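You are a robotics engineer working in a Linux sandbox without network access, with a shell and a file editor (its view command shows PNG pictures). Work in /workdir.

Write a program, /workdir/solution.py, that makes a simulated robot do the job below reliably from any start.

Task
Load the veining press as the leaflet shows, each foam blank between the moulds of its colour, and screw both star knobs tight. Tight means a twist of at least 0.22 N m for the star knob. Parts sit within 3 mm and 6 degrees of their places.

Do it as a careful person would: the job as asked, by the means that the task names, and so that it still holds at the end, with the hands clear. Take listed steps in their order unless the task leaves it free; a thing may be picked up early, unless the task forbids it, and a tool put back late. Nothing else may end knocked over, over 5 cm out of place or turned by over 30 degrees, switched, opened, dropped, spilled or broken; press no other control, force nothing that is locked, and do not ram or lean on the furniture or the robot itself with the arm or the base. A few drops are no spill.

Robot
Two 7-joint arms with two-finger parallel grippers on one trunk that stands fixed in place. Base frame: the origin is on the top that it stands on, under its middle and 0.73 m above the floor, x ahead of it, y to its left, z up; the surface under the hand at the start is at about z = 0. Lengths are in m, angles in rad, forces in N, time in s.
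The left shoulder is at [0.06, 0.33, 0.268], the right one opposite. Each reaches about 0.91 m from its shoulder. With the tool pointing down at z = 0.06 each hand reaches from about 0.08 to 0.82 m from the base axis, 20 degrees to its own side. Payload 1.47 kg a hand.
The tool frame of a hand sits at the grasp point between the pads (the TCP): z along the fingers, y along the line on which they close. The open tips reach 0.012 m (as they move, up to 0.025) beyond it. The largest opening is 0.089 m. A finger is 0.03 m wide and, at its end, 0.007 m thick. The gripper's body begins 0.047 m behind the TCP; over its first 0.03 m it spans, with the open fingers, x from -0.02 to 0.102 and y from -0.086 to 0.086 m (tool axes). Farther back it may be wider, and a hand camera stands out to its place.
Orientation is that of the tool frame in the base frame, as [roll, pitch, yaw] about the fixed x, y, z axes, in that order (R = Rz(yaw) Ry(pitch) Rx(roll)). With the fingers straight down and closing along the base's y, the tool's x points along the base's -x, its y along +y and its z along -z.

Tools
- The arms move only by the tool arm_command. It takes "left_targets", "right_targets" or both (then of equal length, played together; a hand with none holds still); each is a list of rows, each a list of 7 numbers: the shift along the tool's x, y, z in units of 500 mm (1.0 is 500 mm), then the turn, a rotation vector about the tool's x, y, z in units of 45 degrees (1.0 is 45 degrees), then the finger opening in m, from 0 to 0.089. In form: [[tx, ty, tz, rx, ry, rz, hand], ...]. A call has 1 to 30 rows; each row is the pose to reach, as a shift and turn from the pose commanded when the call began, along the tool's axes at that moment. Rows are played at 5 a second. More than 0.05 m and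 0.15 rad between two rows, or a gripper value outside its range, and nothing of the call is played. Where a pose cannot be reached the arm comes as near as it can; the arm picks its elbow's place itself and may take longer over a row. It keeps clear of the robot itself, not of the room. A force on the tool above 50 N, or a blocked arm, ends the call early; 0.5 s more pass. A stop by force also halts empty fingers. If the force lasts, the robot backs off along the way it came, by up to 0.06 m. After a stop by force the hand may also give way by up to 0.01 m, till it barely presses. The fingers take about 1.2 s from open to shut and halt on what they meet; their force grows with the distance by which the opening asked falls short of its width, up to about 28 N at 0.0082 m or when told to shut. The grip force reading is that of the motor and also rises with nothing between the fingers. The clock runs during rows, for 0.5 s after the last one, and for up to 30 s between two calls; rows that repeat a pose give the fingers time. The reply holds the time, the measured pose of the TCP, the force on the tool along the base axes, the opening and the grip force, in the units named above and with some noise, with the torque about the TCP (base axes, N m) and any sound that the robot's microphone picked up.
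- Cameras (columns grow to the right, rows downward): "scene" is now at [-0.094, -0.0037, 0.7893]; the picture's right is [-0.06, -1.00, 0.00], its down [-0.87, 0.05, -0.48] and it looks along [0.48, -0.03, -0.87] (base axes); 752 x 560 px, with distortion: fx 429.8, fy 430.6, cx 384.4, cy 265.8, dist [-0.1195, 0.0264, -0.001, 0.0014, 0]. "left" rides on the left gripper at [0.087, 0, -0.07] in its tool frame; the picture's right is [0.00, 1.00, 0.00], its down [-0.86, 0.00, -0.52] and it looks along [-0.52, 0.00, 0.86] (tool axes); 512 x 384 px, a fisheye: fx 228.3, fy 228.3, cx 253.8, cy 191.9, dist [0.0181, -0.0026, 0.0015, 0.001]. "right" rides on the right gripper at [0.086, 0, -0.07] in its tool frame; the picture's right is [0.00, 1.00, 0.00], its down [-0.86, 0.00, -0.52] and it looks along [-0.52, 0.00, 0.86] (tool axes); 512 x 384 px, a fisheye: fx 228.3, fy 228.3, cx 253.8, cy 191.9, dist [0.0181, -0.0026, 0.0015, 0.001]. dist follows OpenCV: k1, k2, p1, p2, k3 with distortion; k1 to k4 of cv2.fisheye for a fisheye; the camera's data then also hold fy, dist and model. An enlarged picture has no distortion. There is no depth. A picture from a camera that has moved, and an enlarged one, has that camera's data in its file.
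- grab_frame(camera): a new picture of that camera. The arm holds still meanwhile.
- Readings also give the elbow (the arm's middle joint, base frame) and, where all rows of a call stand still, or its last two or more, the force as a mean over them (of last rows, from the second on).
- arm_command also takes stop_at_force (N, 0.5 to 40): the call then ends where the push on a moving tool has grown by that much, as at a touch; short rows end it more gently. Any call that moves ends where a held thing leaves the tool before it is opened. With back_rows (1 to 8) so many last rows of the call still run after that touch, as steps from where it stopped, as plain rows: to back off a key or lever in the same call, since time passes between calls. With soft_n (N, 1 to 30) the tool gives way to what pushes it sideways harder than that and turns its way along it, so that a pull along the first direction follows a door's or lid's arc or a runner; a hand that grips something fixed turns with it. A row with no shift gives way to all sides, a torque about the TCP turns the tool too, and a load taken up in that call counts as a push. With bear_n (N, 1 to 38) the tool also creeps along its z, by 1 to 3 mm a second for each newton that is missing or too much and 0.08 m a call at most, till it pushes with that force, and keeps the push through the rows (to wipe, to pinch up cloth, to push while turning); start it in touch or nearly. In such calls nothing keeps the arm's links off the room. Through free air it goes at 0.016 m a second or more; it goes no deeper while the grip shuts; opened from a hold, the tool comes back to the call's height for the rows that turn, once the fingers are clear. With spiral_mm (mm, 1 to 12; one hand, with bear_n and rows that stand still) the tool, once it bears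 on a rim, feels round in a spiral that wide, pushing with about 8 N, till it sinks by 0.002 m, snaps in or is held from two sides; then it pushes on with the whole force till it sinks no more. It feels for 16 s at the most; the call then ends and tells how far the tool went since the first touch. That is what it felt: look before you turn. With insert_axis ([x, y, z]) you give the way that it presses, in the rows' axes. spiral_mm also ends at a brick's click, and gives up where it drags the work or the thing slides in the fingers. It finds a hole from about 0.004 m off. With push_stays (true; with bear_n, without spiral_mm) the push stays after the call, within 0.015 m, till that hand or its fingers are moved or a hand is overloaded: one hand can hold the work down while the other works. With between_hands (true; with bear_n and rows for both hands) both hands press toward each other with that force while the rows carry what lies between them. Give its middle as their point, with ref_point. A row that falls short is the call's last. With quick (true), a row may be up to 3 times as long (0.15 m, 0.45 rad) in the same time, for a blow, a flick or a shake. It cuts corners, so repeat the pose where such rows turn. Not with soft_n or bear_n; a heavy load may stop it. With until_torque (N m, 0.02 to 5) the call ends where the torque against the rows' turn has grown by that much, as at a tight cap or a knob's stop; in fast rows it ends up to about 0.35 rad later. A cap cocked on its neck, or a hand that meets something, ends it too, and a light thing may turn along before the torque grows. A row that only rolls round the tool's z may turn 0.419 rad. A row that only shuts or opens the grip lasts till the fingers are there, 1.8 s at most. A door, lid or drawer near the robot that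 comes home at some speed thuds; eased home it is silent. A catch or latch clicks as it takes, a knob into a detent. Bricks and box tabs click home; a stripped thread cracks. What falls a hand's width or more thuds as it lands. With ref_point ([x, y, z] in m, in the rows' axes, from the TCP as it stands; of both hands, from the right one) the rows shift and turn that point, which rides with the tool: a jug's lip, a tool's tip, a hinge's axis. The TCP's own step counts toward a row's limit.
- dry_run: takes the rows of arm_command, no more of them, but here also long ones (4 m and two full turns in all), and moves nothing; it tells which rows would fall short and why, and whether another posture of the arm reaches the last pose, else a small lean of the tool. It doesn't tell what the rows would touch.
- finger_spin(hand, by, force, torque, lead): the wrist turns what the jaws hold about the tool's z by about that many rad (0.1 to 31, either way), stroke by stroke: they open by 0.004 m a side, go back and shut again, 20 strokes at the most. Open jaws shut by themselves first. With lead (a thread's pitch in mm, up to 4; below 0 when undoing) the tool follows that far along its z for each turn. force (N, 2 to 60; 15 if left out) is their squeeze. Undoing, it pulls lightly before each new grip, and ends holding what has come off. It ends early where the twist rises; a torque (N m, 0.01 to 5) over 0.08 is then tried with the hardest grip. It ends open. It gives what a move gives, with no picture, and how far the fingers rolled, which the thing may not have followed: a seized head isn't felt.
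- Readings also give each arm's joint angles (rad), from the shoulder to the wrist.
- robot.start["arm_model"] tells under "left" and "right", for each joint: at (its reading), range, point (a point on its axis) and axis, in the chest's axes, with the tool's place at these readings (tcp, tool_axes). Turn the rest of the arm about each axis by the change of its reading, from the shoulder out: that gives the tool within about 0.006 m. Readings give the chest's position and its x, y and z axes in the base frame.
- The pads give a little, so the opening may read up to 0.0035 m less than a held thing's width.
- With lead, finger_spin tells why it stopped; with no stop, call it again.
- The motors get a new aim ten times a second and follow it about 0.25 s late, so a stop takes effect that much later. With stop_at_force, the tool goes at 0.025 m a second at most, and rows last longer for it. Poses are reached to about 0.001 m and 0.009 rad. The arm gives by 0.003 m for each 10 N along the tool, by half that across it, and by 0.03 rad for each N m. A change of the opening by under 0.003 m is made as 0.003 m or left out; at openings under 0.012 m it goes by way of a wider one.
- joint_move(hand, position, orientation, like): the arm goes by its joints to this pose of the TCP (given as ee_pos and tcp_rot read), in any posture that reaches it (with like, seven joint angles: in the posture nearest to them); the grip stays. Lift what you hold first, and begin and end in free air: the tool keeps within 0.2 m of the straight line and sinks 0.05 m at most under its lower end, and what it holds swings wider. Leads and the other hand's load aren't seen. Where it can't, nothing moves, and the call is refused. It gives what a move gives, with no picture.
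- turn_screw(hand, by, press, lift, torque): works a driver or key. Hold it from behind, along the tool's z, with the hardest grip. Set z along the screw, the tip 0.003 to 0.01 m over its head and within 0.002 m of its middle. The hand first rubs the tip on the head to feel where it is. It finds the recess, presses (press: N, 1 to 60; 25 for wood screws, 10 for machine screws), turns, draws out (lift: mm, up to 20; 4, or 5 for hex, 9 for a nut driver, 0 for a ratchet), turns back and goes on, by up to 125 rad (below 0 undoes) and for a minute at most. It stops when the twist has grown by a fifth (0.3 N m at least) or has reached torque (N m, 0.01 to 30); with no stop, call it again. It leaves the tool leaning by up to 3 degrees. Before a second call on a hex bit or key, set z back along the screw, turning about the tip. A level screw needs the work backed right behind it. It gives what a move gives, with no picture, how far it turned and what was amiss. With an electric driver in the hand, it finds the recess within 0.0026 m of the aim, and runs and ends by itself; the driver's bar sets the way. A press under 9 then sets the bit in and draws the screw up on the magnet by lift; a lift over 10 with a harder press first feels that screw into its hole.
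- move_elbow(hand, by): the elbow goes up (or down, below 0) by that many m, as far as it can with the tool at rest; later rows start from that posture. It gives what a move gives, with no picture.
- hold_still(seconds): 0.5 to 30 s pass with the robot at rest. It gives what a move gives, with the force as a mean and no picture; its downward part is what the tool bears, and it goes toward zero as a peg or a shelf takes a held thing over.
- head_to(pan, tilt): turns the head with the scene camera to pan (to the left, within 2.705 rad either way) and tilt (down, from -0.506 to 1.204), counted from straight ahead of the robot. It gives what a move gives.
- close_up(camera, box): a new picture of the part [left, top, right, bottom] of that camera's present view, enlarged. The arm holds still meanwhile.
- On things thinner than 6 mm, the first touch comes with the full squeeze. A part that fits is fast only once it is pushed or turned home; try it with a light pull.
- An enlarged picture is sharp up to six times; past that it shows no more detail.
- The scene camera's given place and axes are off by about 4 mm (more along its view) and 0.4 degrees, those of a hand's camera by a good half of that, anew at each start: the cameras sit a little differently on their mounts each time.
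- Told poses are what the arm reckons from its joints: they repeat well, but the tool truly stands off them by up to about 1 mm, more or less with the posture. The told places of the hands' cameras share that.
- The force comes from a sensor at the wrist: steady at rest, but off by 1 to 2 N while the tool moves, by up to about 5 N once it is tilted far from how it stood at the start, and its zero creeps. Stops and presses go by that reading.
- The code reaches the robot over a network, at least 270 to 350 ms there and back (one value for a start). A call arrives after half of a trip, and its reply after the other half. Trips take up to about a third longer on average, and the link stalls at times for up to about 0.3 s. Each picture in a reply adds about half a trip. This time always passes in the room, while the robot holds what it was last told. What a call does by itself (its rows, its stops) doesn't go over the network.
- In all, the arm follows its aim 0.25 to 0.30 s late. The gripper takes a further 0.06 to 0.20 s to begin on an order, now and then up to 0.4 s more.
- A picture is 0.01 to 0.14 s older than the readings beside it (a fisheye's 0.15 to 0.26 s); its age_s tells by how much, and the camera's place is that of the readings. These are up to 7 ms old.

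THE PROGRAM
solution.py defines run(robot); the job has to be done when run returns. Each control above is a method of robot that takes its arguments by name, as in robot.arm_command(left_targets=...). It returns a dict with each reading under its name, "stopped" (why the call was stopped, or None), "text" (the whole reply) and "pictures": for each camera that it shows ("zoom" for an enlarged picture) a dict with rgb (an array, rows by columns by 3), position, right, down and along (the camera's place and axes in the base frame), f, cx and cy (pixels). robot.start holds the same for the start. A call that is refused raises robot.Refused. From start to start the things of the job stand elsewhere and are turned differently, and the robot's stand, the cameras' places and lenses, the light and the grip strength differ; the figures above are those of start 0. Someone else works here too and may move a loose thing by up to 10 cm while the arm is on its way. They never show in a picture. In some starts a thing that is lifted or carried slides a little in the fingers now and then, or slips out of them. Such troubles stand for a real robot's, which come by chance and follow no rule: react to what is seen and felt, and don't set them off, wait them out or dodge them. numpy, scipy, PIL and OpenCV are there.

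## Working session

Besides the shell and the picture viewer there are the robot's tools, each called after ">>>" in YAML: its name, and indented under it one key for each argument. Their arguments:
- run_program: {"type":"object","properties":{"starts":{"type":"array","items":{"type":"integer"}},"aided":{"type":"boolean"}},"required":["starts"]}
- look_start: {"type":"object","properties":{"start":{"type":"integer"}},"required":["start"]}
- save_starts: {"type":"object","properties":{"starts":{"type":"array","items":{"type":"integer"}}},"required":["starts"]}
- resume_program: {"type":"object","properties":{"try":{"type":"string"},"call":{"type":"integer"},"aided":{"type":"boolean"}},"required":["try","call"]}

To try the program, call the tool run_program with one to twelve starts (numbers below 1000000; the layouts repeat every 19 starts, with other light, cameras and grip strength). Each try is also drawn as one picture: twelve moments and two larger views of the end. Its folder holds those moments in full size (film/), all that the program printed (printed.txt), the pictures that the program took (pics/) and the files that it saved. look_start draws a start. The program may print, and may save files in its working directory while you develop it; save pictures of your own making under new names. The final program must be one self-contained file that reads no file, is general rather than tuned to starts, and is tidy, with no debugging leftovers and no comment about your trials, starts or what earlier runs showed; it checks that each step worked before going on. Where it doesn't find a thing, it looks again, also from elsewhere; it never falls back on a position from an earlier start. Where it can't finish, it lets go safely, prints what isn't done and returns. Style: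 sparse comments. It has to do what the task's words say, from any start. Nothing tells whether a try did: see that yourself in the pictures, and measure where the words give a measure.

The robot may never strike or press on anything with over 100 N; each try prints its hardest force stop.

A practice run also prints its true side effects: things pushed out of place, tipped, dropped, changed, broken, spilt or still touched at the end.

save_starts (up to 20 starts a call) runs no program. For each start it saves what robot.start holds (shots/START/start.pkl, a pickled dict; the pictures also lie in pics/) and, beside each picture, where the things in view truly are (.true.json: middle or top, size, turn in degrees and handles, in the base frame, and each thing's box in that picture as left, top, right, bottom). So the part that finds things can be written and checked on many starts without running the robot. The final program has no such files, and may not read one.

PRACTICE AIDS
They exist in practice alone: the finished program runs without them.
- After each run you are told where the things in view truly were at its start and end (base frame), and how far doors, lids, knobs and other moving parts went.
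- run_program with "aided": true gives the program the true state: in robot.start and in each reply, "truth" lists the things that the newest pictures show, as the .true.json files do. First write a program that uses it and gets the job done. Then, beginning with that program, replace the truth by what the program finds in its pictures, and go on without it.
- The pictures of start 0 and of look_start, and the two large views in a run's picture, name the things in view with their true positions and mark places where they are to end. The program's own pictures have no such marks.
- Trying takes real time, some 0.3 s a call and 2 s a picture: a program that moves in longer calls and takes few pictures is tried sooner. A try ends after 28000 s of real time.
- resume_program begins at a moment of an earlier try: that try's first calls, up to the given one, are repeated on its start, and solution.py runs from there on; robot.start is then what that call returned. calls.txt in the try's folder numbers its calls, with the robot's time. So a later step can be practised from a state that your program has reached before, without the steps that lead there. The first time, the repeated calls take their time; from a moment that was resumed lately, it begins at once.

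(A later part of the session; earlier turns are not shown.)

```bash
cd /workdir && cat src/b_vision.py
```

```text
# ---------------------------------------------------------------- pictures

class Shot:
    """An enlarged picture, with its camera and the solids that stand in its view."""

    def __init__(self, picture, correction=None, cast=(0, 0), blockers=()):
        self.rgb = np.asarray(picture['rgb'], np.float32)
        self.size = np.array(self.rgb.shape[1::-1])
        u, _, v = np.linalg.svd(np.array([picture[k] for k in ('right', 'down', 'along')], float).T)
        self.told = pose(picture['position'], u @ v)
        self.camera = self.told if correction is None else correction @ self.told
        self.f, self.centre = picture['f'], np.array([picture['cx'], picture['cy']])
        self.cast, self.blockers = np.array(cast), list(blockers)
        self.blurs = {}

    @property
    def eye(self):
        return self.camera[:3, 3]

    def project(self, points):
        local = (points - self.eye) @ self.camera[:3, :3]
        return self.f * local[..., :2] / np.maximum(local[..., 2:], 1e-3) + self.centre

    def pixel(self, point):
        return max((point - self.eye) @ self.camera[:3, 2], 0.01) / self.f

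    def ground(self, uv, z):
        uv = np.asarray(uv, float)
        ray = np.concatenate([(uv - self.centre) / self.f, np.ones(uv.shape[:-1] + (1,))], -1) @ self.camera[:3, :3].T
        return self.eye + ray * (z - self.eye[2]) / np.minimum(ray[..., 2:], -1e-3)

    def inside(self, uv, border=3):
        return ((uv > border) & (uv < self.size - 1 - border)).all(-1)

    def sees_top(self, T):
        view = carry(inverse(T), self.eye)
        return view[2] > 0.4 * norm(view)

    def blurred(self, level):
        if level not in self.blurs:
            image = cv2.GaussianBlur(self.rgb, (0, 0), 0.8 * level)
            self.blurs[level] = image, float(np.median(norm(image[::4, level:] - image[::4, :-level])))
        return self.blurs[level]

    def chroma(self, rgb):
        light = np.log(rgb + 2)
        return light[..., [0, 2]] - light[..., 1:2] - self.cast

    def clear(self, points, solids):
        seen = self.inside(self.project(points))
        for solid in solids:
            if seen.any():
                seen[seen] = ~solid.hides(self.eye, points[seen])
        return seen


def facing(shot, shape, T, about=None):
    """The edge points that face the camera (all, or about so many), their directions and weights."""
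    eye = carry(inverse(T), shot.eye)
    view = eye - shape.points
    face, other = (view * shape.faces).sum(1) > 0, (view * shape.others).sum(1) > 0
    weight = np.where(face & other, shape.creases, face ^ other)
    keep = np.flatnonzero(weight > 0)
    if about:
        keep = keep[::max(1, len(keep) // about)]
    else:
        for solid in shape.solids:
            keep = keep[~solid.hides(eye, shape.points[keep])]
    return shape.points[keep], shape.tangents[keep], weight[keep]


def directions(shot, points, tangents):
    uv = shot.project(points)
    along = shot.project(points + tangents * 1e-4) - uv
    return uv, along / (norm(along)[:, None] + 1e-12)


class Trace:
    """The picture's edges within reach of a shape's edges."""

    def __init__(self, shot, shape, T, reach, others=()):
        self.shot = shot
        self.pixel = shot.pixel(carry(T, shape.middle))
        points, tangents, weight = facing(shot, shape, T)
        seen = shot.clear(carry(T, points), shot.blockers + list(others))
        self.share = weight[seen].sum() / max(weight.sum(), 1e-9)
        self.points, self.weight = points[seen], weight[seen]
        if not seen.any():
            return
        self.uv, along = directions(shot, carry(T, self.points), tangents[seen] @ T[:3, :3].T)
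        self.normals = along[:, ::-1] * (1, -1)
        self.reach = max(reach / self.pixel, 2.5)
        level = int(np.clip(self.reach / 6, 1, 4))
        image, noise = shot.blurred(level)
        n = math.ceil(2 * self.reach / level) + 2
        steps = np.arange(-n, n + 1) * level / 2
        profile = 0
        for side in np.linspace(-1, 1, 5) * np.clip(0.6 * MM / self.pixel, 1.5, 5):
            at = (self.uv + side * along)[:, None] + self.normals[:, None] * steps[:, None]
            profile = profile + cv2.remap(image, at.astype(np.float32), None, cv2.INTER_LINEAR,
                                          borderMode=cv2.BORDER_REPLICATE) / 5
        slope = norm(profile[:, 2:] - profile[:, :-2])
        a, b, c = slope[:, :-2], slope[:, 1:-1], slope[:, 2:]
        floor = 0.8 + 1.3 * noise
        self.offsets = steps[2:-2] + level / 4 * (a - c) / np.minimum(a - 2 * b + c, -1e-6)
        padded = np.pad(slope, ((0, 0), (5, 5)))
        sharp = b > 1.35 * np.minimum(padded[:, :-12], padded[:, 12:])
        self.strength = ((b > a) & (b >= c) & (b > floor) & sharp) * b / (b + 3 * floor)
        self.strength *= (b / (b.max(1, keepdims=True) + 1e-9)) ** 0.3

    def match(self, T, spread):
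        """Each point's distance (pixels) from the edge that suits it best, and that edge's strength."""
        moved = ((self.shot.project(carry(T, self.points)) - self.uv) * self.normals).sum(1)
        gaps = self.offsets - moved[:, None]
        best = np.arange(len(gaps)), np.argmax(self.strength * np.exp(-0.5 * (gaps / spread) ** 2), 1)
        return gaps[best], self.strength[best]

    def pull(self, T):
        """How far (pixels) each point moves across its edge for a shift along each axis."""
        points = carry(T, self.points)
        uv = self.shot.project(points)
        return np.stack([((self.shot.project(points + d * 1e-5) - uv) * self.normals).sum(1) for d in np.eye(3)], 1) / 1e-5

    def hits(self, T):
        tolerance = max(1.0, 0.45 * MM / self.pixel)
        gaps, strength = self.match(T, tolerance)
        return (strength > 0) / (1 + (gaps / tolerance) ** 4)


def refine(shots, shape, T, slack, reach=3 * MM, others=(), axes=np.eye(3), evenly=False):
    """Fits a pose to the edges; slack is how far it may stray along and about the axes.

    Returns the pose, the share of the edges in view that were found, and the share in view.
    With evenly, the edges along the shape and those across it count alike.
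    """
    start, centre = T, carry(T, shape.middle)
    prior = np.diag(1 / np.asarray(slack, float) ** 2)
    x = np.zeros(6)

    def placed(x):
        R = spin(axes @ x[3:])
        return pose(centre + axes @ x[:3] + R @ (start[:3, 3] - centre), R @ start[:3, :3])

    for stage in (reach, reach / 2, min(reach / 4, 0.7 * MM)):
        traces = [Trace(shot, shape, T, stage, others) for shot in shots]
        share = max(t.share for t in traces)
        traces = [t for t in traces if len(t.points) >= 8]
        if not traces:
            return T, 0.0, share
        for shrink in (0.6, 0.45, 0.35, 0.25):
            H, g = prior.copy(), -prior @ x
            for t in traces:
                spread = t.reach * shrink
                gaps, strength = t.match(T, spread)
                pull = t.pull(T)
                J = np.hstack([pull @ axes, np.cross((t.points - shape.middle) @ T[:3, :3].T, pull) @ axes])
                w = t.weight * strength / (1 + (gaps / spread) ** 2) ** 2 / (0.5 + (0.25 * MM / t.pixel) ** 2 + spread ** 2)
                H += J.T @ (J * w[:, None])
                g += J.T @ (gaps * w)
            x = x + np.linalg.solve(H, g)
            T = placed(x)
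    hits, weight, pull = (np.concatenate(rows) for rows in zip(*[(t.hits(T), t.weight, t.pull(T)) for t in traces]))
    if not evenly:
        return T, hits @ weight / weight.sum(), share
    ways = (pull @ T[:3, :2]) ** 2
    ways *= (weight / (ways.sum(1) + 1e-9))[:, None]
    return T, math.sqrt(np.prod((hits @ ways + 3) / (ways.sum(0) + 5))), share


def colours(shot, shape, T, others=()):
    """The chroma of each of the shape's patches in view: as seen, and as drawn."""
    pairs = []
    for colour, points in shape.paints:
        if not shot.sees_top(T):
            points = (points - shape.middle) * (0.8, 0.8, 0.4) + shape.middle
            colour = shape.paints[0][0]
        points = carry(T, points)
        points = points[shot.clear(points, shot.blockers + list(others))]
        if len(points) >= 4:
            uv = shot.project(points).round().astype(int)
            pairs.append((np.median(shot.chroma(shot.blurred(1)[0][uv[:, 1], uv[:, 0]]), 0), np.array(COLOURS[colour])))
    return pairs


def colour_miss(shot, shape, T, others=()):
    """How far the patches' colours are from the drawing's, with allowance for gloss."""
    return max((norm(seen - drawn * np.clip(seen @ drawn / (drawn @ drawn), 0.55, 1.2))
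                for seen, drawn in colours(shot, shape, T, others)), default=1.0)


def colour_cast(shot, shape, T):
    return next((seen - drawn for seen, drawn in colours(shot, shape, T)), 0)


def veins(shot, points):
    """How strongly thin dark lines show between these points; below 0 for light ones."""
    light = shot.blurred(1)[0].mean(2)
    dips = cv2.GaussianBlur(light, (0, 0), 1.2 * MM / shot.pixel(points.mean(0))) - light
    mask = np.zeros(light.shape, np.uint8)
    cv2.fillConvexPoly(mask, cv2.convexHull(shot.project(points).round().astype(np.int32)), 1)
    if mask.sum() < 200:
        return np.nan
    low, middle, high = np.percentile(dips[mask > 0], (1, 50, 99))
    return (high + low - 2 * middle) / np.median(light[mask > 0])


def misprinted(shot, shape, T, others):
    """Whether the light lines of a print show on a blank, or fail to show on an upper mould."""
    if shape.core is None or not shot.sees_top(T):
        return False
    core = carry(T, shape.core)
    if not shot.clear(core, shot.blockers + list(others)).all():
        return False
    lines = veins(shot, core)
    return lines < -0.04 if 'blank' in shape.name else lines > -0.04 and shot.pixel(core[0]) < 0.4 * MM


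def search(shot, shape, poses, span):
    """Slides each pose level by up to span; returns the best few, by how the edges' directions agree."""
    centre = carry(poses[0], shape.middle)
    pixel = shot.pixel(centre)
    scale = max(shape.grain / pixel, 1.0)
    slide = math.ceil(span / pixel / scale)
    half = math.ceil(1.4 * shape.radius / pixel / scale)
    origin = shot.project(centre)
    grid = np.arange(-half - slide, half + slide + 1) * scale
    at = (origin + np.stack(np.meshgrid(grid, grid), -1)).astype(np.float32)
    image, noise = shot.blurred(max(1, round(scale)))
    crop = cv2.remap(image, at, None, cv2.INTER_LINEAR, borderMode=cv2.BORDER_REPLICATE)
    gx, gy = (cv2.Sobel(crop, -1, *d) / 8 for d in ((1, 0), (0, 1)))
    xx, yy, xy = (gx * gx).sum(2), (gy * gy).sum(2), (gx * gy).sum(2)
    gain = shot.inside(at) / (xx + yy + (2.5 + 2 * noise) ** 2)
    fields = [cv2.GaussianBlur((gain * part).astype(np.float32), (0, 0), 0.9) for part in (yy - xx, -2 * xy)]
    windows = [sliding_window_view(field, (2 * slide + 1,) * 2) for field in fields]
    results = []
    for T in poses:
        points, tangents, weight = facing(shot, shape, T, 70)
        uv, along = directions(shot, carry(T, points), tangents @ T[:3, :3].T)
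        u, v = np.clip(((uv - origin) / scale).round().astype(int) + half, 0, 2 * half).T
        wanted = np.array([along[:, 0] ** 2 - along[:, 1] ** 2, 2 * along.prod(1)]) * weight / weight.sum()
        score = sum(w @ window[v, u].reshape(len(u), -1) for w, window in zip(wanted.astype(np.float32), windows))
        results.append((float(score.max()), divmod(score.argmax(), 2 * slide + 1)[::-1], T))
    results.sort(key=lambda r: -r[0])
    best = []
    for score, step, T in results:
        if len(best) == 3 or score < 0.75 * results[0][0]:
            break
        if all(norm(spin_of(T[:3, :3] @ B[:3, :3].T)) > 0.3 for _, B in best):
            middle = carry(T, shape.middle)
            found = shot.ground(shot.project(middle) + (np.array(step) - slide) * scale, middle[2])
            best.append((score, shifted(T, found - middle)))
    return best


def likeness(shot, shape, points):
    """How well the picture's colour at these places suits the shape."""
    uv = shot.project(points)
    inside = shot.inside(uv)
    rgb = cv2.remap(shot.blurred(1)[0], uv.astype(np.float32), None, cv2.INTER_LINEAR)
    main = shape.paints[0][0]
    width = 0.09 if main in ('white', 'board') else 0.17
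    like = np.max([np.exp(-0.5 * (norm(shot.chroma(rgb) - COLOURS[c]) / width) ** 2) for c, _ in shape.paints], 0)
    if main in ('white', 'board') and inside.any():
        light = rgb.mean(2)
        dark, bright = np.percentile(light[inside], (10, 99))
        like *= (light > dark + 0.3 * (bright - dark)) == (main == 'white')
    return like * inside


def search_span(shape):
    return max(0.016, 0.22 * shape.size[1])


def lying(shape, middle, R):
    """The pose of a shape with its middle at that place."""
    return pose(middle - R @ shape.middle, R)


def standing(shape, R):
    """How high the middle of a shape that is turned so is over the floor."""
    return -((shape.corners - shape.middle) @ R[2]).min()


def attitudes(shape, thorough):
    """Lists of the ways up that a part may have: its rests first; thorough ones have it leaning in any way."""
    rests = [R for R in shape.rests if (R[2, 2] > -0.5 if shape.flip else thorough or R[2, 2] > 0.5)]
    yield from ([R] for R in rests)
    step = 0.18 if shape.radius > 0.1 else math.pi / 9
    steps = 2 if shape.radius > 0.1 else 3 if 'blank' in shape.name else 4 if shape.flip else 8
    for leans in np.split(step * np.arange(1, steps + 1), (2, 6)) if thorough else ():
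        counts = [max(1, round(1.2 * shape.period * math.sin(lean) / step)) for lean in leans]
        if counts:
            yield [turn(1, lean) @ turn(2, shape.period * k / n) for lean, n in zip(leans, counts) for k in range(n)]


def rest_poses(shot, shape, seed, floor, thorough):
    """Lists of poses in which a part may lie there."""
    for ways in attitudes(shape, thorough):
        period = shape.period if abs(ways[0][2, 2]) > 0.999 else 2 * math.pi
        n = max(1, math.ceil(period * shape.radius / (4.5 * shape.grain)))
        middles = [shot.ground(shot.project(seed), floor + standing(shape, R)) for R in ways]
        yield [lying(shape, middle, turn(2, period * (k / n - 0.5)) @ R)
               for middle, R in zip(middles, ways) for k in range(n)]


def judge(shot, shape, T, others=()):
    """Refines a guess; returns its merit (0 where it is not this shape) and its pose."""
    near = norm(T[:3, 3] - shot.eye) < 0.45
    tilt = 0.15 if near or shape.name == 'bar' or 0.1 < abs(T[2, 2]) < 0.99 else 0.03
    slack = [0.01, 0.01, 0.008 if near else 0.002, tilt, tilt, 0.2]
    T, found, share = refine([shot], shape, T, slack, max(3 * MM, 4 * shape.grain), others)
    if shape.name == 'bar':
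        T, found, share = refine([shot], shape, T, slack, 4 * shape.grain, others)
    sunk = carry(T, shape.corners)[:, 2].min() < -0.005
    if share < 0.55 or found < 0.72 or sunk:
        return 0.0, T
    if colour_miss(shot, shape, T, others) > 0.23 or misprinted(shot, shape, T, others):
        return 0.0, T
    return found * (0.8 + 0.2 * share), T


def track(shot, thing, span=0.014, others=()):
    """Finds a thing again near its last place; returns the merit and the pose."""
    shape, best = thing.shape, judge(shot, thing.shape, thing.T, others)
    if best[0] < 0.9:
        turns = np.arange(-3, 4) * 4 * shape.grain / shape.radius
        poses = [lying(shape, thing.middle, turn(2, a) @ thing.T[:3, :3]) for a in turns]
        for _, T in search(shot, shape, poses, span)[:2]:
            best = max(best, judge(shot, shape, T, others), key=first)
    return best


def examine(shot, shape, seed, floors, others=(), thorough=False):
    """The best pose of a shape near a place, and its merit; an upright one goes before others that fit as well."""
    results = [(0.0, None)]
    for floor in floors:
        for poses in rest_poses(shot, shape, seed, floor, thorough):
            for score, T in search(shot, shape, poses, search_span(shape)):
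                if score > 0.4:
                    merit, T = judge(shot, shape, T, others)
                    odd = thorough and T[2, 2] < 0.9
                    results.append((merit * min(1, 0.65 + 0.55 * score) - 0.04 * odd, T))
            if max(r[0] for r in results) > 0.95:
                break
    return max(results, key=first)


def seeds(shot, shape, zone, taken, floor, dim=0.0):
    """The places in the zone that have the shape's colour, patches of its size first; things taken are dimmed."""
    low, high = zone
    cell, level = 3 * shape.grain, floor + min(shape.size[2] / 2, 0.016 if shape.radius < 0.1 else 0.006)
    xs, ys = np.arange(low[0], high[0], cell), np.arange(low[1], high[1], cell)
    points = np.stack(np.broadcast_arrays(xs[:, None], ys[None], level), -1)
    like = likeness(shot, shape, points)
    untried, free, done = np.ones_like(like), np.ones_like(like), 0
    blur, least = max(shape.size[:2]) / 4 / cell, (0.15 if dim else 0.25) * min(shape.size[:2]) / max(shape.size[:2])
    around = cv2.GaussianBlur(like, (0, 0), min(4 * blur, 20))
    while True:
        for solid in taken[done:]:
            corners = shot.ground(shot.project(solid.corners), level)[:, :2]
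            corners = ((corners - low) / cell)[:, ::-1].clip(-1e4, 1e4).round().astype(np.int32)
            cv2.fillConvexPoly(free, cv2.convexHull(corners), dim)
        done = len(taken)
        heat = cv2.GaussianBlur(like * free, (0, 0), blur, borderType=cv2.BORDER_CONSTANT) * untried
        if heat.max() < least:
            return
        i, j = np.unravel_index((heat * (heat >= least) * (1.05 - around) ** 2).argmax(), heat.shape)
        cv2.circle(untried, (int(j), int(i)), round(search_span(shape) / cell), 0, -1)
        yield points[i, j]


def detect(shot, shape, zone, taken, floor=0.009):
    """All that look like this shape in the zone, beside the solids taken, as (merit, thing)."""
    found, taken = [], list(taken)
    for seed in itertools.islice(seeds(shot, shape, zone, taken, floor), 30):
        merit, T = examine(shot, shape, seed, [floor])
        if merit > 0.72:
            found.append((merit, Thing(shape, T)))
            if merit > 0.85:
                taken += found[-1][1].solids()
    return found
```

```bash
cd /workdir && cat src/a_shapes.py
```

```text
"""Loads the veining press as its leaflet shows and screws both star knobs tight.

Parts are found and measured by fitting their edges to enlarged pictures. Lengths
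are in m, except in the drawings of the parts, which are in mm.
"""
import functools
import itertools
import math
from collections import namedtuple
from contextlib import suppress

import cv2
import numpy as np
from numpy.lib.stride_tricks import sliding_window_view
from scipy.optimize import least_squares
from scipy.spatial import ConvexHull
from scipy.spatial.transform import Rotation

MM = 0.001
UP = np.array([0.0, 0.0, 1.0])


# ---------------------------------------------------------------- geometry

def turn(axis, angle):
    angle = np.asarray(angle, float)
    R = np.zeros(angle.shape + (3, 3))
    i, j = (axis + 1) % 3, (axis + 2) % 3
    R[..., axis, axis] = 1
    R[..., i, i] = R[..., j, j] = np.cos(angle)
    R[..., j, i] = np.sin(angle)
    R[..., i, j] = -np.sin(angle)
    return R


def pose(p=(0, 0, 0), R=None):
    T = np.eye(4)
    T[:3, 3] = p
    if R is not None:
        T[:3, :3] = R
    return T


def inverse(T):
    return pose(-T[:3, :3].T @ T[:3, 3], T[:3, :3].T)


def carry(T, points):
    return np.asarray(points) @ T[:3, :3].T + T[:3, 3]


def shifted(T, by):
    return pose(T[:3, 3] + by, T[:3, :3])


def spin(vector):
    return Rotation.from_rotvec(vector).as_matrix()


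def spin_of(R):
    return Rotation.from_matrix(R).as_rotvec()


def wrap(angle, period=2 * math.pi):
    return (angle + period / 2) % period - period / 2


def yaw_of(T):
    return math.atan2(T[1, 0], T[0, 0])


def norm(v):
    return np.linalg.norm(v, axis=-1)


def first(items):
    return items[0]


def rectangle(a, b, x=0.0, y=0.0):
    return np.array([(a, b), (-a, b), (-a, -b), (a, -b)], float) + (x, y)


def circle(r, x=0.0, y=0.0, n=36):
    a = np.arange(n) * 2 * math.pi / n
    return np.stack([x + r * np.cos(a), y + r * np.sin(a)], 1)


def rounded(a, b, r):
    arc = circle(r, n=16)[:5]
    corners = rectangle(a - r, b - r)
    return np.concatenate([c + arc @ turn(2, k * math.pi / 2)[:2, :2].T for k, c in enumerate(corners)])


def outline(half_length, half_widths):
    side = np.stack([np.linspace(half_length, -half_length, len(half_widths)), half_widths], 1)
    return np.concatenate([side, side[::-1] * (1, -1)])


def lift(polygon, z):
    return np.column_stack([polygon, np.full(len(polygon), float(z))])


class Solid:
    """A convex body, given by its corners."""

    def __init__(self, corners, planes=None):
        self.corners = np.asarray(corners, float)
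        if planes is None:
            planes = np.unique(ConvexHull(self.corners).equations.round(7), axis=0)
        self.planes, self.low, self.high = planes, self.corners.min(0), self.corners.max(0)
        self.top = self.high[2]

    def at(self, T):
        return Solid(carry(T, self.corners), self.planes @ inverse(T))

    def hides(self, eye, points):
        near = self.planes[:, :3] @ eye + self.planes[:, 3] + 0.3 * MM
        far = points @ self.planes[:, :3].T + self.planes[:, 3] + 0.3 * MM
        t = near / np.where(near == far, 1e-12, near - far)
        enter = np.where((near > 0) & (far <= 0), t, 0).max(1)
        leave = np.where((near <= 0) & (far > 0), t, 1).min(1)
        return (enter < leave) & ~((near > 0) & (far > 0)).any(1)


class Mouth(Solid):
    """An opening in a top: it hides what lies under that top and is not seen through it."""

    def hides(self, eye, points):
        return (points[:, 2] < self.low[2]) & ~super().hides(eye, points)


# ---------------------------------------------------------------- the parts

# log(red / green), log(blue / green)
COLOURS = {
    'board': (0.07, 0.03), 'white': (0.03, -0.07), 'wood': (0.24, -0.37), 'brass': (0.25, -0.8),
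    'blue': (-0.48, 0.47), 'leaf mould': (-0.38, -0.29), 'petal mould': (0.44, 0.12),
    'leaf print': (-0.37, -0.68), 'petal print': (0.85, 0.3),
    'leaf blank': (-0.37, -0.78), 'petal blank': (0.52, 0.16),
}
PRINTS = {'leaf': outline(23, [0.2, 5.2, 9.5, 12.8, 15.05, 15.05, 11.5, 3.05]),
          'petal': outline(23, [7, 14.6, 17.1, 16.55, 14.25, 11, 7.25, 3.05])}
BLANKS = {'leaf': outline(22.4, [0.3, 5, 9.15, 12.3, 14.48, 14.48, 11.08, 2.84]),
          'petal': outline(22.4, [6.86, 14.2, 16.5, 16, 13.7, 10.6, 6.9, 2.8])}
CAVITIES = {'leaf': outline(23.9, [0.8, 5.9, 10.4, 13.8, 16, 15.9, 12.2, 3.4]),
            'petal': outline(23.9, [7.3, 15.3, 18, 17.5, 15.2, 11.9, 7.9, 3.5])}
POCKETS = {'leaf': 37, 'petal': -37}
STUDS = (95, -95)


class Shape:
    """A part's edges, solids and colours, with the origin under its middle."""

    def __init__(self, name, count=1, period=2 * math.pi, grain=0.7, step=2.5, flip=False):
        self.name, self.count, self.period, self.flip = name, count, period, flip
        self.grain, self.step = grain * MM, step
        self.rows, self.solids, self.paints, self.core = [], [], [], None
        self.rests = [np.eye(3)] + [turn(1, math.pi)] * flip

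    def edge(self, a, b, face, other, crease):
        """An edge between two faces; crease is its weight where both are in view."""
        n = max(1, round(norm(b - a) / self.step))
        for k in range(n):
            self.rows.append([*(a + (b - a) * (k + 0.5) / n) * MM, *(b - a) / norm(b - a), *face, *other, crease])

    def rim(self, polygon, z, up, side, crease):
        points = lift(polygon, z)
        for a, b in zip(points, np.roll(points, -1, 0)):
            if norm(b - a) > 0.65:
                out = np.cross(b - a, UP) / norm(b - a)
                self.edge(a, b, up * UP, side * out if side else up * UP, crease)
        return self

    def solid(self, polygon, low, high):
        self.solids.append(Solid(np.concatenate([lift(polygon, low), lift(polygon, high)]) * MM))
        return self

    def sides(self, polygon, low, high):
        along = np.roll(polygon, -1, 0) - polygon
        out = lift(along[:, ::-1] * (1, -1) / norm(along)[:, None], 0)
        for k, p in enumerate(polygon):
            self.edge(np.append(p, low), np.append(p, high), out[k - 1], out[k], 0)
        return self

    def prism(self, polygon, low, high, crease=0.4):
        self.rim(polygon, high, 1, 1, crease).rim(polygon, low, -1, 1, crease)
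        return self.sides(polygon, low, high).solid(polygon, low, high)

    def hole(self, polygon, z, up=1):
        return self.rim(polygon, z, up, -1, 1)

    def paint(self, colour, polygon, z):
        self.paints.append((colour, lift(polygon, z) * MM))
        return self

    def rest(self, *turns):
        """Adds other ways in which the part can lie, those nearest to upright first."""
        self.rests += turns
        return self

    def done(self):
        rows = np.array(self.rows)
        self.points, self.tangents, self.faces, self.others = np.split(rows[:, :12], 4, 1)
        self.creases = rows[:, 12]
        self.corners = np.concatenate([s.corners for s in self.solids])
        self.size = np.append(np.ptp(self.corners[:, :2], axis=0), self.corners[:, 2].max())
        self.middle = UP * self.size[2] / 2
        self.radius = norm(self.corners - self.middle).max()
        return self


def draw_parts():
    block = rectangle(29, 24)
    margin = np.concatenate([rectangle(25, 20), rectangle(15, 21), rectangle(26.5, 13)])
    base = Shape('base', grain=1.5, step=3).prism(rectangle(42.45, 117.5), 0.65, 11.1, 0.3)
    base.paint('white', np.concatenate([rectangle(x, y) for x in (20, 35) for y in (72, 90, 110)]), 12)
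    parts, side, over = [base], turn(1, math.pi / 2), turn(1, math.pi)
    sides = [side @ turn(2, k * math.pi / 2) for k in range(4)]
    for kind, y in POCKETS.items():
        inside = np.concatenate([PRINTS[kind] * s for s in (0.35, 0.55, 0.75)])
        base.rim(PRINTS[kind] + (0, y), 12, 1, 0, 1.5).paint(kind + ' print', inside + (0, y), 12)
        base.rim(rectangle(29.68, 24.68, y=y), 16.85, 1, -1, 0.3).rim(rectangle(32.75, 27.75, y=y), 16.85, 1, 1, 0)
        for s in (1, -1):
            base.solid(rectangle(1.5, 27.7, s * 31.2, y), 12, 17).solid(rectangle(32.7, 1.5, 0, y + s * 26.2), 12, 17)
        lower = Shape(f'lower {kind} mould').prism(block, 0.65, 18).hole(CAVITIES[kind], 18)
        lower.paint(kind + ' mould', margin, 18).paint(kind + ' mould', inside, 18)
        upper = Shape(f'upper {kind} mould').prism(block, 6.3, 18.3, 0).solid(PRINTS[kind], 0, 7)
        upper.rim(PRINTS[kind], 0, -1, 1, 0.4)
        upper.rim(PRINTS[kind], 19, 1, 0, 1.5).paint(kind + ' mould', margin, 19).paint(kind + ' print', inside, 19)
        blank = Shape(f'{kind} blank', flip=True).prism(BLANKS[kind], 0, 2, 0.2).paint(kind + ' blank', inside, 2)
        upper.core, blank.core = (lift(0.55 * PRINTS[kind], z) * MM for z in (19, 2))
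        parts += [lower.rest(*sides, over), upper.rest(*sides, over), blank]
    for y in STUDS:
        base.sides(circle(4, y=y), 14, 77).solid(circle(4, y=y, n=12), 12, 79).rim(circle(3, y=y, n=16), 79.1, 1, 0, 1)

    sleeve = Shape('sleeve', 2, 0, 0.6, flip=True).prism(circle(9), 0, 32).paint('white', circle(7), 32)
    sleeve.hole(circle(4.55), 32).hole(circle(4.55), 0, -1).rest(side)
    washer = Shape('washer', 2, 0, 0.6, 1.2, flip=True).solid(circle(12), 0, 5).paint('brass', circle(8.5), 5)
    washer.rim(circle(11.57), 5, 1, 0, 1).rim(circle(11.57), 0, -1, 0, 1)
    washer.hole(circle(4.3), 5).hole(circle(4.3), 0, -1)
    bar = Shape('bar', 1, math.pi, 1.4, 4, flip=True).prism(rounded(26, 115, 4), 0, 12, 0.2)
    bar.paint('wood', np.concatenate([rectangle(15, y) for y in range(10, 111, 20)]), 12)
    for y in STUDS:
        bar.hole(circle(4.8, y=y, n=24), 12).hole(circle(4.8, y=y, n=24), 0, -1)
    star = circle(1, n=72) * (17.25 - 2.75 * np.cos(np.arange(72) * math.pi / 6))[:, None]
    knob = Shape('knob', 2, math.pi / 3).rim(star, 20, 1, 1, 0.4).rim(star, 8, -1, 1, 0.4).sides(star, 8, 20)
    knob.hole(circle(4.3), 20).hole(circle(4.3), 0, -1).prism(circle(9), 0, 8).solid(circle(14.5, n=12), 8, 20)
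    for k in range(3):
        knob.solid(star[np.add.outer([6 + 12 * k, 42 + 12 * k], range(-3, 4)).ravel() % 72], 8, 20)
    knob.paint('blue', circle(10), 20).rest(side, over)
    board = Shape('board', 1, math.pi, 4, 15).prism(rectangle(160, 400), 0, 6, 0)
    board.paint('board', np.concatenate([rectangle(x, y) for x in (40, 140) for y in range(140, 400, 30)]), 6)
    return {s.name: s.done() for s in parts + [sleeve, washer, bar, knob, board]}


def draw_holders():
    """The stands, rests and pegs that are fixed on the board, and the leaflet behind it."""
    holders = Shape('holders')
    for x, y in ((-85, 70), (15, -70)):
        holders.prism(rectangle(17, 8.5, x, 190), 6, 16).prism(circle(8, x, -255, 8), 6, 14)
        holders.prism(rectangle(30, 6, 105, y), 6, 16)
    for x in (-85, 15):
        holders.prism(circle(3.5, x, -255, 8), 14, 19).prism(circle(4, x, -190, 8), 6, 18)
    section = ((0.165, 0), (0.315, 0.27), (0.38, 0.27), (0.38, 0))
    holders.solids.append(Solid([(x, y, z) for y in (-0.3, 0.3) for x, z in section]))
    return holders.done()


SHAPES, HOLDERS, STANDS = draw_parts(), draw_holders(), 6


class Thing:
    def __init__(self, shape, T):
        self.shape, self.T = shape, T

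    @property
    def middle(self):
        return carry(self.T, self.shape.middle)

    @property
    def points(self):
        return carry(self.T, self.shape.points)

    def solids(self):
        return [s.at(self.T) for s in self.shape.solids]

    def shadows(self):
        """The solids with all the room under them: what a hand coming from above has to miss."""
        return [Solid(np.concatenate([s.corners, s.corners - 0.2 * UP])) for s in self.solids()]


def assembly(parts):
    """The shape of the base together with the parts that lie on it, by the long edges that show from above."""
    whole, layers = Shape('base', grain=1.5), [Thing(SHAPES['base'], np.eye(4)), *parts]
    for k, part in enumerate(layers):
        shape, R = part.shape, part.T[:3, :3].T
        rows = np.column_stack([part.points, shape.tangents @ R, shape.faces @ R, shape.others @ R, shape.creases])
        shows = clearances(part.points, [s for t in layers[k + 1:] for s in t.shadows()], 0.01) > 0.001
        whole.rows += list(rows[shows & (shape.radius > 0.03)])
        whole.solids += part.solids()
    return whole.done()


def clearances(points, solids, most):
    """Each point's distance from the nearest solid, up to most."""
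    low, high, gaps = points.min(0) - most, points.max(0) + most, np.full(len(points), most)
    for solid in solids:
        if (solid.high > low).all() and (solid.low < high).all():
            gaps = np.minimum(gaps, (solid.planes[:, :3] @ points.T + solid.planes[:, 3:]).max(0))
    return gaps


def clearance(points, solids, most=0.02):
    return clearances(points, solids, most).min()
```

```bash
cd /workdir && cat src/c_arm.py && cat rp.py && cat tv.py | head -40
```

```text
# ---------------------------------------------------------------- the arms

SHOULDER = np.array([0.06, 0.33, 0.2679])
UPPER_ARM, FOREARM = np.array([0.0525, 0, 0.293]), np.array([-0.0775, 0, 0.3425])
WRIST, TOOL = np.array([-0.076, 0, 0.097]), 0.1498
HALF_TURN, DOWN = np.diag([-1.0, -1.0, 1.0]), np.diag([-1.0, 1.0, -1.0])
JOINT_RANGE = (-2.6, -1.7, -2.0, 0.55, -1.7, 0.15, -3), (2.6, 1.7, 2.0, 3.08, 1.7, 2.9, 3)
WIDEST = 0.089
GIVE = 0.0003  # m/N along the tool
HAND_BALLS = np.array([(0, 0, -0.2, 0.05), (0, 0, -0.12, 0.055), (0, 0.045, -0.065, 0.04), (0, -0.045, -0.065, 0.04),
                       (0.087, 0, -0.08, 0.03), (-0.04, 0, -0.1, 0.03), (0, 0.035, 0, 0.028), (0, -0.035, 0, 0.028)])
BALL_RADII = np.append([0.062, 0.05, 0.05, 0.058, 0.058, 0.055, 0.05, 0.05, 0.05], HAND_BALLS[:, 3])


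class Trouble(Exception):
    """A step did not work; it may on another attempt."""


class Declined(Trouble):
    """The robot refused a call."""


class Moved(Trouble):
    """The press has to be found again."""


def downward(p, yaw=0.0):
    """A tool pose with the fingers down; at yaw 0 the camera is on the robot's side."""
    return pose(p, turn(2, yaw) @ DOWN)


def tip_depth(opening):
    return math.sqrt(0.055 ** 2 - (opening / 2 - 0.009) ** 2) - 0.0299


def box_points(xs, ys, zs, step):
    axes = [np.linspace(a, b, math.ceil(abs(b - a) / step) + 1) for a, b in (xs, ys, zs)]
    return np.stack(np.meshgrid(*axes), -1).reshape(-1, 3)


FINGER = ((0, 7), (4, 7.5), (8, 8.5), (14, 11), (20, 13), (30, 17), (40, 21), (50, 27), (60, 34), (75, 48))
# palm, bracket, housing, camera, junction box, wrist
HAND_BOXES = MM * np.array([((-21, 21), (-50, 50), (-62, -42)), ((21, 45), (-30, 30), (-62, -46)),
                            ((-38, 38), (-55, 55), (-120, -62)), ((30, 108), (-22, 22), (-100, -58)),
                            ((-62, -38), (-35, 35), (-120, -78)), ((-60, 60), (-60, 60), (-200, -120))])
BODY_SOLIDS = [Solid(box_points(*box, 1)) for box in HAND_BOXES]
BODY = np.concatenate([box_points(*box, 0.014 if box[2, 1] > -0.1 else 0.04) for box in HAND_BOXES])


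def finger_points(opening, side, step=0.0055):
    return np.concatenate([box_points((-0.016, 0.016), side * (opening / 2 + np.array([0, thick * MM])),
                                      [tip_depth(opening) - up * MM] * 2, step) for up, thick in FINGER])


@functools.lru_cache(64)
def hand_points(opening):
    return np.concatenate([finger_points(opening, 1), finger_points(opening, -1), BODY])


def hand_solids(opening):
    palm = Solid(box_points((-0.022, 0.022), (-0.06, 0.06), (-0.08, -0.041), 1))
    return [Solid(finger_points(opening - 0.002, side, 1)) for side in (1, -1)] + [palm]


def links(side, q):
    """The tool's place and axes and the balls that enclose the arm, for rows of joint angles."""
    shoulder = SHOULDER * (1, -side, 1)
    R2 = turn(2, side * q[:, 0]) @ turn(1, q[:, 1])
    R3 = R2 @ turn(2, side * q[:, 2])
    R4 = R3 @ turn(1, q[:, 3])
    R6 = R4 @ turn(2, side * q[:, 4]) @ turn(1, q[:, 5])
    R = R6 @ turn(2, side * q[:, 6]) @ HALF_TURN
    elbow = shoulder + R3 @ UPPER_ARM
    wrist = elbow + R4 @ FOREARM
    tcp = wrist + R6 @ WRIST + R[..., 2] * TOOL
    housing = elbow - side * 0.075 * R4[..., 1]
    balls = [shoulder + side * 0.07 * R2[..., 1], 0.6 * shoulder + 0.4 * elbow, 0.3 * shoulder + 0.7 * elbow,
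             elbow, housing, 0.7 * housing + 0.3 * wrist, 0.35 * housing + 0.65 * wrist,
             wrist + 0.04 * R6[..., 1], wrist - 0.04 * R6[..., 1]]
    return tcp, R, np.stack(balls + [tcp + R @ b for b in HAND_BALLS[:, :3]], 1)


def solutions(side, T):
    """The joint angles that reach a tool pose with the wrist bent down, in steps of the last joint."""
    q7 = np.linspace(-2.9, 2.9, 233)
    R6 = T[:3, :3] @ HALF_TURN @ turn(2, -side * q7)
    d = T[:3, 3] - T[:3, 2] * TOOL - R6 @ WRIST - SHOULDER * (1, -side, 1)
    a, b = norm(UPPER_ARM), norm(FOREARM)
    straight = math.atan2(UPPER_ARM[0], UPPER_ARM[2]) - math.atan2(FOREARM[0], FOREARM[2])
    with np.errstate(invalid='ignore'):
        q4 = straight + np.arccos((norm(d) ** 2 - a * a - b * b) / (2 * a * b))
        d4 = turn(1, -q4) @ UPPER_ARM + FOREARM
        d6 = np.einsum('nji,nj->ni', R6, d)
        q6 = wrap(-np.arccos(d4[:, 2] / np.hypot(d6[:, 0], d6[:, 2])) - np.arctan2(d6[:, 0], d6[:, 2]))
    d5 = np.einsum('nij,nj->ni', turn(1, q6), d6)
    q5 = wrap(np.arctan2(0, d4[:, 0]) - np.arctan2(d5[:, 1], d5[:, 0]))
    R3 = R6 @ turn(1, -q6) @ turn(2, -q5) @ turn(1, -q4)
    q = np.concatenate([np.stack([side * np.arctan2(lean * R3[:, 1, 2], lean * R3[:, 0, 2]),
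                                  lean * np.arccos(R3[:, 2, 2].clip(-1, 1)),
                                  side * np.arctan2(lean * R3[:, 2, 1], -lean * R3[:, 2, 0]), q4, side * q5, q6, q7], 1)
                        for lean in (1, -1)])
    upright = abs(q[:, 1]) < 0.03  # there the first and the third joint share one axis
    q[upright, 0], q[upright, 2] = wrap(q[upright, 0] + q[upright, 2]), 0
    return q[(q > JOINT_RANGE[0]).all(1) & (q < JOINT_RANGE[1]).all(1)]


def strain(q):
    """How far postures are from an easy one, with the elbow up and no joint near its end."""
    over = np.maximum(abs(q) - (1.5, 1.0, 0, 2.85, 0, 2.3, 2.2), 0)
    return over ** 2 @ (3, 2, 0.7, 25, 0.2, 3, 4)


class Arm:
    def __init__(self, rig, name):
        self.rig, self.name, self.side = rig, name, 1 if name == 'right' else -1
        self.aim, self.opening = self.tool, min(self.width, WIDEST)
        self.correction = np.eye(4)
        self.held, self.held_width = None, 0.0
        self.parked = self.joints
        picture = rig.robot.start['pictures'][name]
        self.lens = picture
        self.mount = inverse(self.tool) @ Shot(picture).told

    def reading(self, key):
        return np.array(self.rig.state[f'{self.name}_{key}'], float)

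    @property
    def tool(self):
        return pose(self.reading('ee_pos'), Rotation.from_euler('xyz', self.reading('tcp_rot')).as_matrix())

    @property
    def joints(self):
        return self.reading('joint angles')

    @property
    def width(self):
        return float(self.reading('gripper_width'))

    @property
    def other(self):
        return self.rig.arms['left' if self.name == 'right' else 'right']

    def room(self, q, others):
        """The least distance of each posture from the walls, the mast, the other arm and the arm's own foot."""
        balls = links(self.side, q)[2]
        low, high = self.rig.walls
        gaps = [np.minimum(balls - low, high - balls)[..., :2].min(2) - BALL_RADII,
                balls[:, :10, 2] - BALL_RADII[:10] - 0.07, norm(balls[..., :2]) - 0.06 - BALL_RADII]
        for side in (1, -1):
            foot = balls[:, 7:] - SHOULDER * (1, side, 1)
            foot[..., 2] = np.maximum(foot[..., 2], 0)
            gaps.append(norm(foot) - 0.06 - BALL_RADII[7:])
        theirs = links(-self.side, others[None])[2][0]
        gaps.append((norm(balls[:, :, None] - theirs) - BALL_RADII).min(2) - BALL_RADII)
        gaps.append((norm(balls[:, 9:, None] - balls[:, None, :3]) - BALL_RADII[:3]).min(2) - BALL_RADII[9:] + 0.015)
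        return np.concatenate(gaps, 1).min(1)

    def posture(self, T, near=None, centred=False):
        """The best joint angles for a tool pose, with the other arm parked, and their cost."""
        q = solutions(self.side, T)
        if len(q):
            cost = strain(q) if near is None else 0.2 * strain(q) + 3 * norm(q - near) ** 2
            cost = cost + 3 * centred * q[:, 6] ** 2
            order = np.argsort(cost)[:160]
            q, room = q[order], self.room(q[order], self.other.parked)
            cost = np.where(room > 0.012, cost[order] + 40 * np.maximum(0.035 - room, 0), np.inf)
            if np.isfinite(cost.min()):
                return q[cost.argmin()], cost.min()
        return None, np.inf

    def path_room(self, start, end, solids):
        """The least room for the arm between two postures; -1 where the hand would stray or hit something."""
        share = np.linspace(0, 1, max(6, math.ceil(abs(end - start).max() / 0.04)))[:, None]
        q = start + share * (end - start)
        places, axes, _ = links(self.side, q)
        line = places[0] + share * (places[-1] - places[0])
        if norm(places[:, None] - line).min(1).max() > 0.17 or places[:, 2].min() < line[:, 2].min() - 0.04:
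            return -1
        points = hand_points(self.opening)[::3]
        if self.held:
            points = np.concatenate([points, self.held.points[::3]])
        gaps = [min(clearance(p, solids), p[:, 2].min() - 0.02)
                for p in (carry(pose(*link), points) for link in zip(places, axes))]
        if min(gaps) < min(0.012, gaps[0] - 0.002, gaps[-1] - 0.002):
            return -1
        room = self.room(q, self.other.joints)
        return room.min() + max(0.0, 0.015 - room[0])

    def route(self, T, near, fewest):
        """The poses and postures on a clear way to a pose, with no fewer stops than that."""
        start, goal = self.joints, self.posture(T, near)[0]
        if goal is None:
            raise Trouble('a pose is out of reach')
        here, solids, halfway = self.tool, self.rig.obstacles(), (start + goal) / 2
        middle = pose((here + T)[:3, 3] / 2 + (0.04, 0, 0.03), links(self.side, halfway[None])[1][0])
        home = downward((0.36, -self.side * 0.2, 0.26), self.side * math.pi / 2)
        steps = (0, 0, 0.1), (0.08, 0, 0.06)
        stops = [*((shifted(here, by), start) for by in steps), (middle, halfway), (home, None),
                 *((shifted(T, by), goal) for by in steps[::-1])]
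        stops = [(V, self.posture(V, like)[0]) for V, like in stops]
        stops = [(here, start)] + [stop for stop in stops if stop[1] is not None] + [(T, goal)]
        room = functools.cache(lambda a, b: self.path_room(stops[a][1], stops[b][1], solids))
        last = len(stops) - 1
        for margin, n in itertools.product((0.011, 0.002), range(fewest, last)):
            for vias in itertools.combinations(range(1, last), n):
                if all(room(a, b) > margin for a, b in zip((0, *vias), (*vias, last))):
                    return [stops[k] for k in (*vias, last)]
        raise Trouble('there is no clear way')

    def travel(self, T, near=None, detours=0):
        """Goes by the joints to a pose in free air."""
        for V, q in self.route(T, near, detours):
            try:
                reply = self.rig.call('joint_move', hand=self.name, position=V[:3, 3].tolist(), like=q.tolist(),
                                      orientation=Rotation.from_matrix(V[:3, :3]).as_euler('xyz').tolist())
            except Declined:
                if detours == 2:
                    raise
                return self.travel(T, near, detours + 1)
            self.aim = self.tool
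            self.check_hold()
            if reply['stopped'] or norm(self.aim[:3, 3] - V[:3, 3]) > 0.006:
                raise Trouble(f'the {self.name} arm did not arrive')

    def row(self, T, opening=None):
        step = inverse(self.aim) @ T
        return [*(step[:3, 3] / 0.5).tolist(), *(spin_of(step[:3, :3]) / (math.pi / 4)).tolist(),
                float(self.opening if opening is None else opening)]

    def play(self, rows, end, **options):
        """Plays rows that lead to the pose end; returns why they stopped, or None."""
        stop = self.rig.call('arm_command', **{self.name + '_targets': rows}, **options)['stopped']
        miss = inverse(end) @ self.tool
        reached = not stop and norm(miss[:3, 3]) < 2.2 * MM and norm(spin_of(miss[:3, :3])) < 0.02
        self.aim = end if reached else self.tool
        return stop

    def move(self, T, guard=None, gently=0.0, step=0.02):
        """Moves straight to a pose, the last stretch gently; returns whether something stopped it."""
        shift, twist = T[:3, 3] - self.aim[:3, 3], spin_of(T[:3, :3] @ self.aim[:3, :3].T)
        slow = min(gently / max(norm(shift), 1e-6), 1.0)
        n = max(math.ceil(max(norm(shift) / step, norm(twist) / 0.12) * (1 - slow)), int(slow < 1))
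        shares = [(1 - slow) * k / n for k in range(1, n + 1)]
        n = min(math.ceil(slow * norm(shift) / (1.3 * MM)), 30 - n)
        shares += [1 - slow + slow * k / n for k in range(1, n + 1)]
        rows = [self.row(pose(self.aim[:3, 3] + s * shift, spin(s * twist) @ self.aim[:3, :3])) for s in shares or [1]]
        stop = self.play(rows, T, **({'stop_at_force': guard} if guard else {}))
        self.check_hold()
        if not stop and norm(self.tool[:3, 3] - T[:3, 3]) > 0.005:
            raise Trouble(f'the {self.name} arm fell short')
        return bool(stop)

    def roll(self, angle, step, push=0.0, before=(), after=(), **options):
        """Pushes along the tool's z and rolls round it, between two lists of openings; returns whether it stopped."""
        n = math.ceil(abs(angle) / step)
        self.opening = before[-1] if before else self.opening
        rows = [[0, 0, 0, 0, 0, 0, opening] for opening in before]
        rows += [[0, 0, push / 0.5, 0, 0, angle * k / n / (math.pi / 4), self.opening] for k in range(n + 1)]
        rows += [rows[-1][:6] + [opening] for opening in after]
        self.opening = rows[-1][6]
        return bool(self.play(rows, self.aim @ pose((0, 0, push), turn(2, angle)), **options))

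    def bear(self, **options):
        """Lets the tool creep along its z for a moment."""
        self.play([self.row(self.aim)] * 7, self.aim, **options)
        self.aim = self.tool
        self.check_hold()

    def grip(self, opening, step=WIDEST):
        opening = float(np.clip(opening, 0, WIDEST))
        if abs(opening - self.opening) > 0.001:
            openings = np.linspace(self.opening, opening, max(1, int(abs(opening - self.opening) / step)) + 1)
            self.opening = opening
            self.play([self.row(self.aim, each) for each in openings[1:]], self.aim)

    def check_hold(self):
        if self.held and (self.width < self.held_width - 0.004 or self.reading('finger_force') < 2):
            name, self.held = self.held.shape.name, None
            self.rig.last_seen[name] = self.tool[:3, 3] * (1, 1, 0)
            raise Trouble(f'the {name} slipped out')

    def look(self, point, radius):
        """An enlarged picture of the ball of that radius round a point."""
        tool = self.tool
        x, y, z = local = carry(inverse(tool @ self.correction @ self.mount), point)
        off_axis = max(math.hypot(x, y), 1e-9)
        uv = self.lens['f'] * math.atan2(off_axis, z) / off_axis * local[:2] + (self.lens['cx'], self.lens['cy'])
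        half = max(self.lens['f'] * math.atan(radius / norm(local)), 30)
        picture = self.rig.close_up(self.name, self.lens, uv, np.array([half, half]))
        blockers = [s.at(tool) for s in hand_solids(self.width)]
        return Shot(picture, tool @ self.correction @ inverse(tool), self.rig.casts[self.name], blockers)

"""offline helpers: load a try's record and pictures"""
from tv import *
import pickle,os
def rundir(r): a,b=r.split('_'); return f'/workdir/runs/{a}_start{b}'
def load(r):
    d=rundir(r); start,rec=pickle.load(open(d+'/rec.pkl','rb'))
    zs=sorted(glob.glob(d+'/pics/*_zoom.png'),key=lambda p:int(os.path.basename(p).split('_')[0])); k=0; files={}
    for i,(n,a,rep) in enumerate(rec):
        if n=='close_up' and isinstance(rep,dict): files[i+1]=zs[k]; k+=1
    return start,rec,files
class Refused(Exception): pass
class End(BaseException): pass
class Replay:
    Refused=Refused
    def __init__(s,r,upto=10**9):
        s.start,s.rec,s.files=load(r); s.n=0; s.upto=upto
    def __getattr__(s,name):
        def f(**k):
            if s.n>=min(len(s.rec),s.upto): raise End
            n,a,rep=s.rec[s.n]; s.n+=1
            if n!=name: print('DIVERGED at',s.n,n,name); raise End
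            if isinstance(rep,str): raise Refused(rep)
            if n=='close_up': rep['pictures']['zoom']['rgb']=cv2.imread(s.files[s.n])[:,:,::-1].copy()
            return rep
        return f
def pics(r,calls,cols=3,size=420,out='/tmp/o.png'):
    _,_,files=load(r); ims=[]
    for c in calls:
        if c in files:
            im=cv2.imread(files[c]); im=cv2.resize(im,(size,size*im.shape[0]//im.shape[1]),interpolation=cv2.INTER_AREA); im=cv2.copyMakeBorder(im,0,size-im.shape[0],0,0,0)
            cv2.putText(im,str(c),(4,18),0,0.6,(0,255,255),2); ims.append(im)
    tile(ims,cols,out)
def tile(ims,cols=3,out='/tmp/o.png'):
    ims=ims+[np.zeros_like(ims[0])]*(-len(ims)%cols)
    cv2.imwrite(out,np.vstack([np.hstack(ims[i:i+cols]) for i in range(0,len(ims),cols)]))
def state(r,call):
    R=Replay(r); job=Job(R); st=pickle.load(open(rundir(r)+'/states.pkl','rb'))[call]
    for n,a,rep in R.rec[:call]:
        if isinstance(rep,dict): job.rig.state.update(rep)
    src=open('/workdir/devlog.py').read(); ns=dict(globals()); exec(src[src.index('def restore'):src.index('def marked')],ns)
    ns['restore'](job,st); R.n=call
    return job
def at(r,mark,call):
    """job with the state of a mark, its readings brought up to a call, the replay set to go on from there"""
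    job=state(r,mark); R=job.rig.robot
    for n,a,rep in R.rec[mark:call]:
        if isinstance(rep,dict): job.rig.state.update(rep)
    R.n=call
    for a in job.rig.arms.values(): a.aim=a.tool
    return job
class Book:
    """the pictures of a try as Shots, and the poses in its log"""
    def __init__(s,r):
        s.start,s.rec,s.files=load(r); s.states=pickle.load(open(rundir(r)+'/states.pkl','rb')); s.last=s.states[max(s.states)]; s.lines=open(rundir(r)+'/dev.txt').read().splitlines()
    def shot(s,call):
        n,a,rep=s.rec[call-1]; cam=a['camera']; pic={**rep['pictures']['zoom'],'rgb':cv2.imread(s.files[call])[:,:,::-1].copy()}
        if cam=='scene': return Shot(pic,s.last['scene'],s.last['casts'][cam])
        st=next(r for _,_,r in s.rec[call-1::-1] if isinstance(r,dict) and cam+'_ee_pos' in r)
        tool=pose(st[cam+'_ee_pos'],Rotation.from_euler('xyz',st[cam+'_tcp_rot']).as_matrix())
        return Shot(pic,tool@s.last['arms'][cam][0]@inverse(tool),s.last['casts'][cam],[x.at(tool) for x in hand_solids(st[cam+'_gripper_width'])])
    def poses(s,word):
        import re
        for l in s.lines:
            m=re.match(r' *(\d+) +[\d.]+ '+word+r' ([a-z ]+?) (\S+) \[([^]]*)\] r\[([^]]*)\]',l)
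            if m: yield int(m[1]),m[2],m[3],pose(np.array(m[4].split(),float)*MM,spin(np.array(m[5].split(),float)*MM))
if __name__=='__main__':
    cs=[]
    for a in sys.argv[2:]:
        cs+=list(range(int(a.split('-')[0]),int(a.split('-')[-1])+1))
    pics(sys.argv[1],cs)
import glob,json,time,sys
exec(''.join(open(f).read() for f in sorted(glob.glob('/workdir/src/[a-z]_*.py'))))
from dev import loadpic
from mont import mont
np.set_printoptions(precision=2,suppress=True,linewidth=200)
def draw(shot,things,s=1,im=None,others=()):
    if im is None: im=cv2.resize(np.clip(shot.rgb[:,:,::-1]*1.3,0,255).astype(np.uint8),None,fx=s,fy=s,interpolation=cv2.INTER_CUBIC)
    for t in things:
        P,_,w=facing(shot,t.shape,t.T); P=carry(t.T,P); ok=shot.clear(P,shot.blockers+list(others))
        for u,k in zip((shot.project(P)+0.5)*s-0.5,ok):
            if abs(u).max()<5000: cv2.circle(im,tuple(np.round(u*16).astype(int)),12,(0,255,255) if k else (0,0,255),-1,cv2.LINE_AA,4)
    return im
def desc(T): return f'{T[:3,3]*1000} yaw {np.degrees(yaw_of(T)):.1f} up {np.round(T[:3,2]*1000)}'
def drawfit(shot,shape,T,s=2,others=(),im=None):
    if im is None: im=cv2.resize(np.clip(shot.rgb[:,:,::-1]*1.4,0,255).astype(np.uint8),None,fx=s,fy=s,interpolation=cv2.INTER_CUBIC)
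    t=Trace(shot,shape,T,0.7*MM,others)
    if len(t.points)<1: return im
    tol=max(1.0,0.45*MM/t.pixel); g,st=t.match(T,tol)
    for u,gg,ss in zip((t.uv+0.5)*s-0.5,g,st):
        c=(0,0,255) if (ss==0 or abs(gg)>tol) else ((0,255,0) if abs(gg)<tol/2.5 else (0,255,255))
        cv2.circle(im,tuple(np.round(u*16).astype(int)),20,c,-1,cv2.LINE_AA,4)
    return im
```

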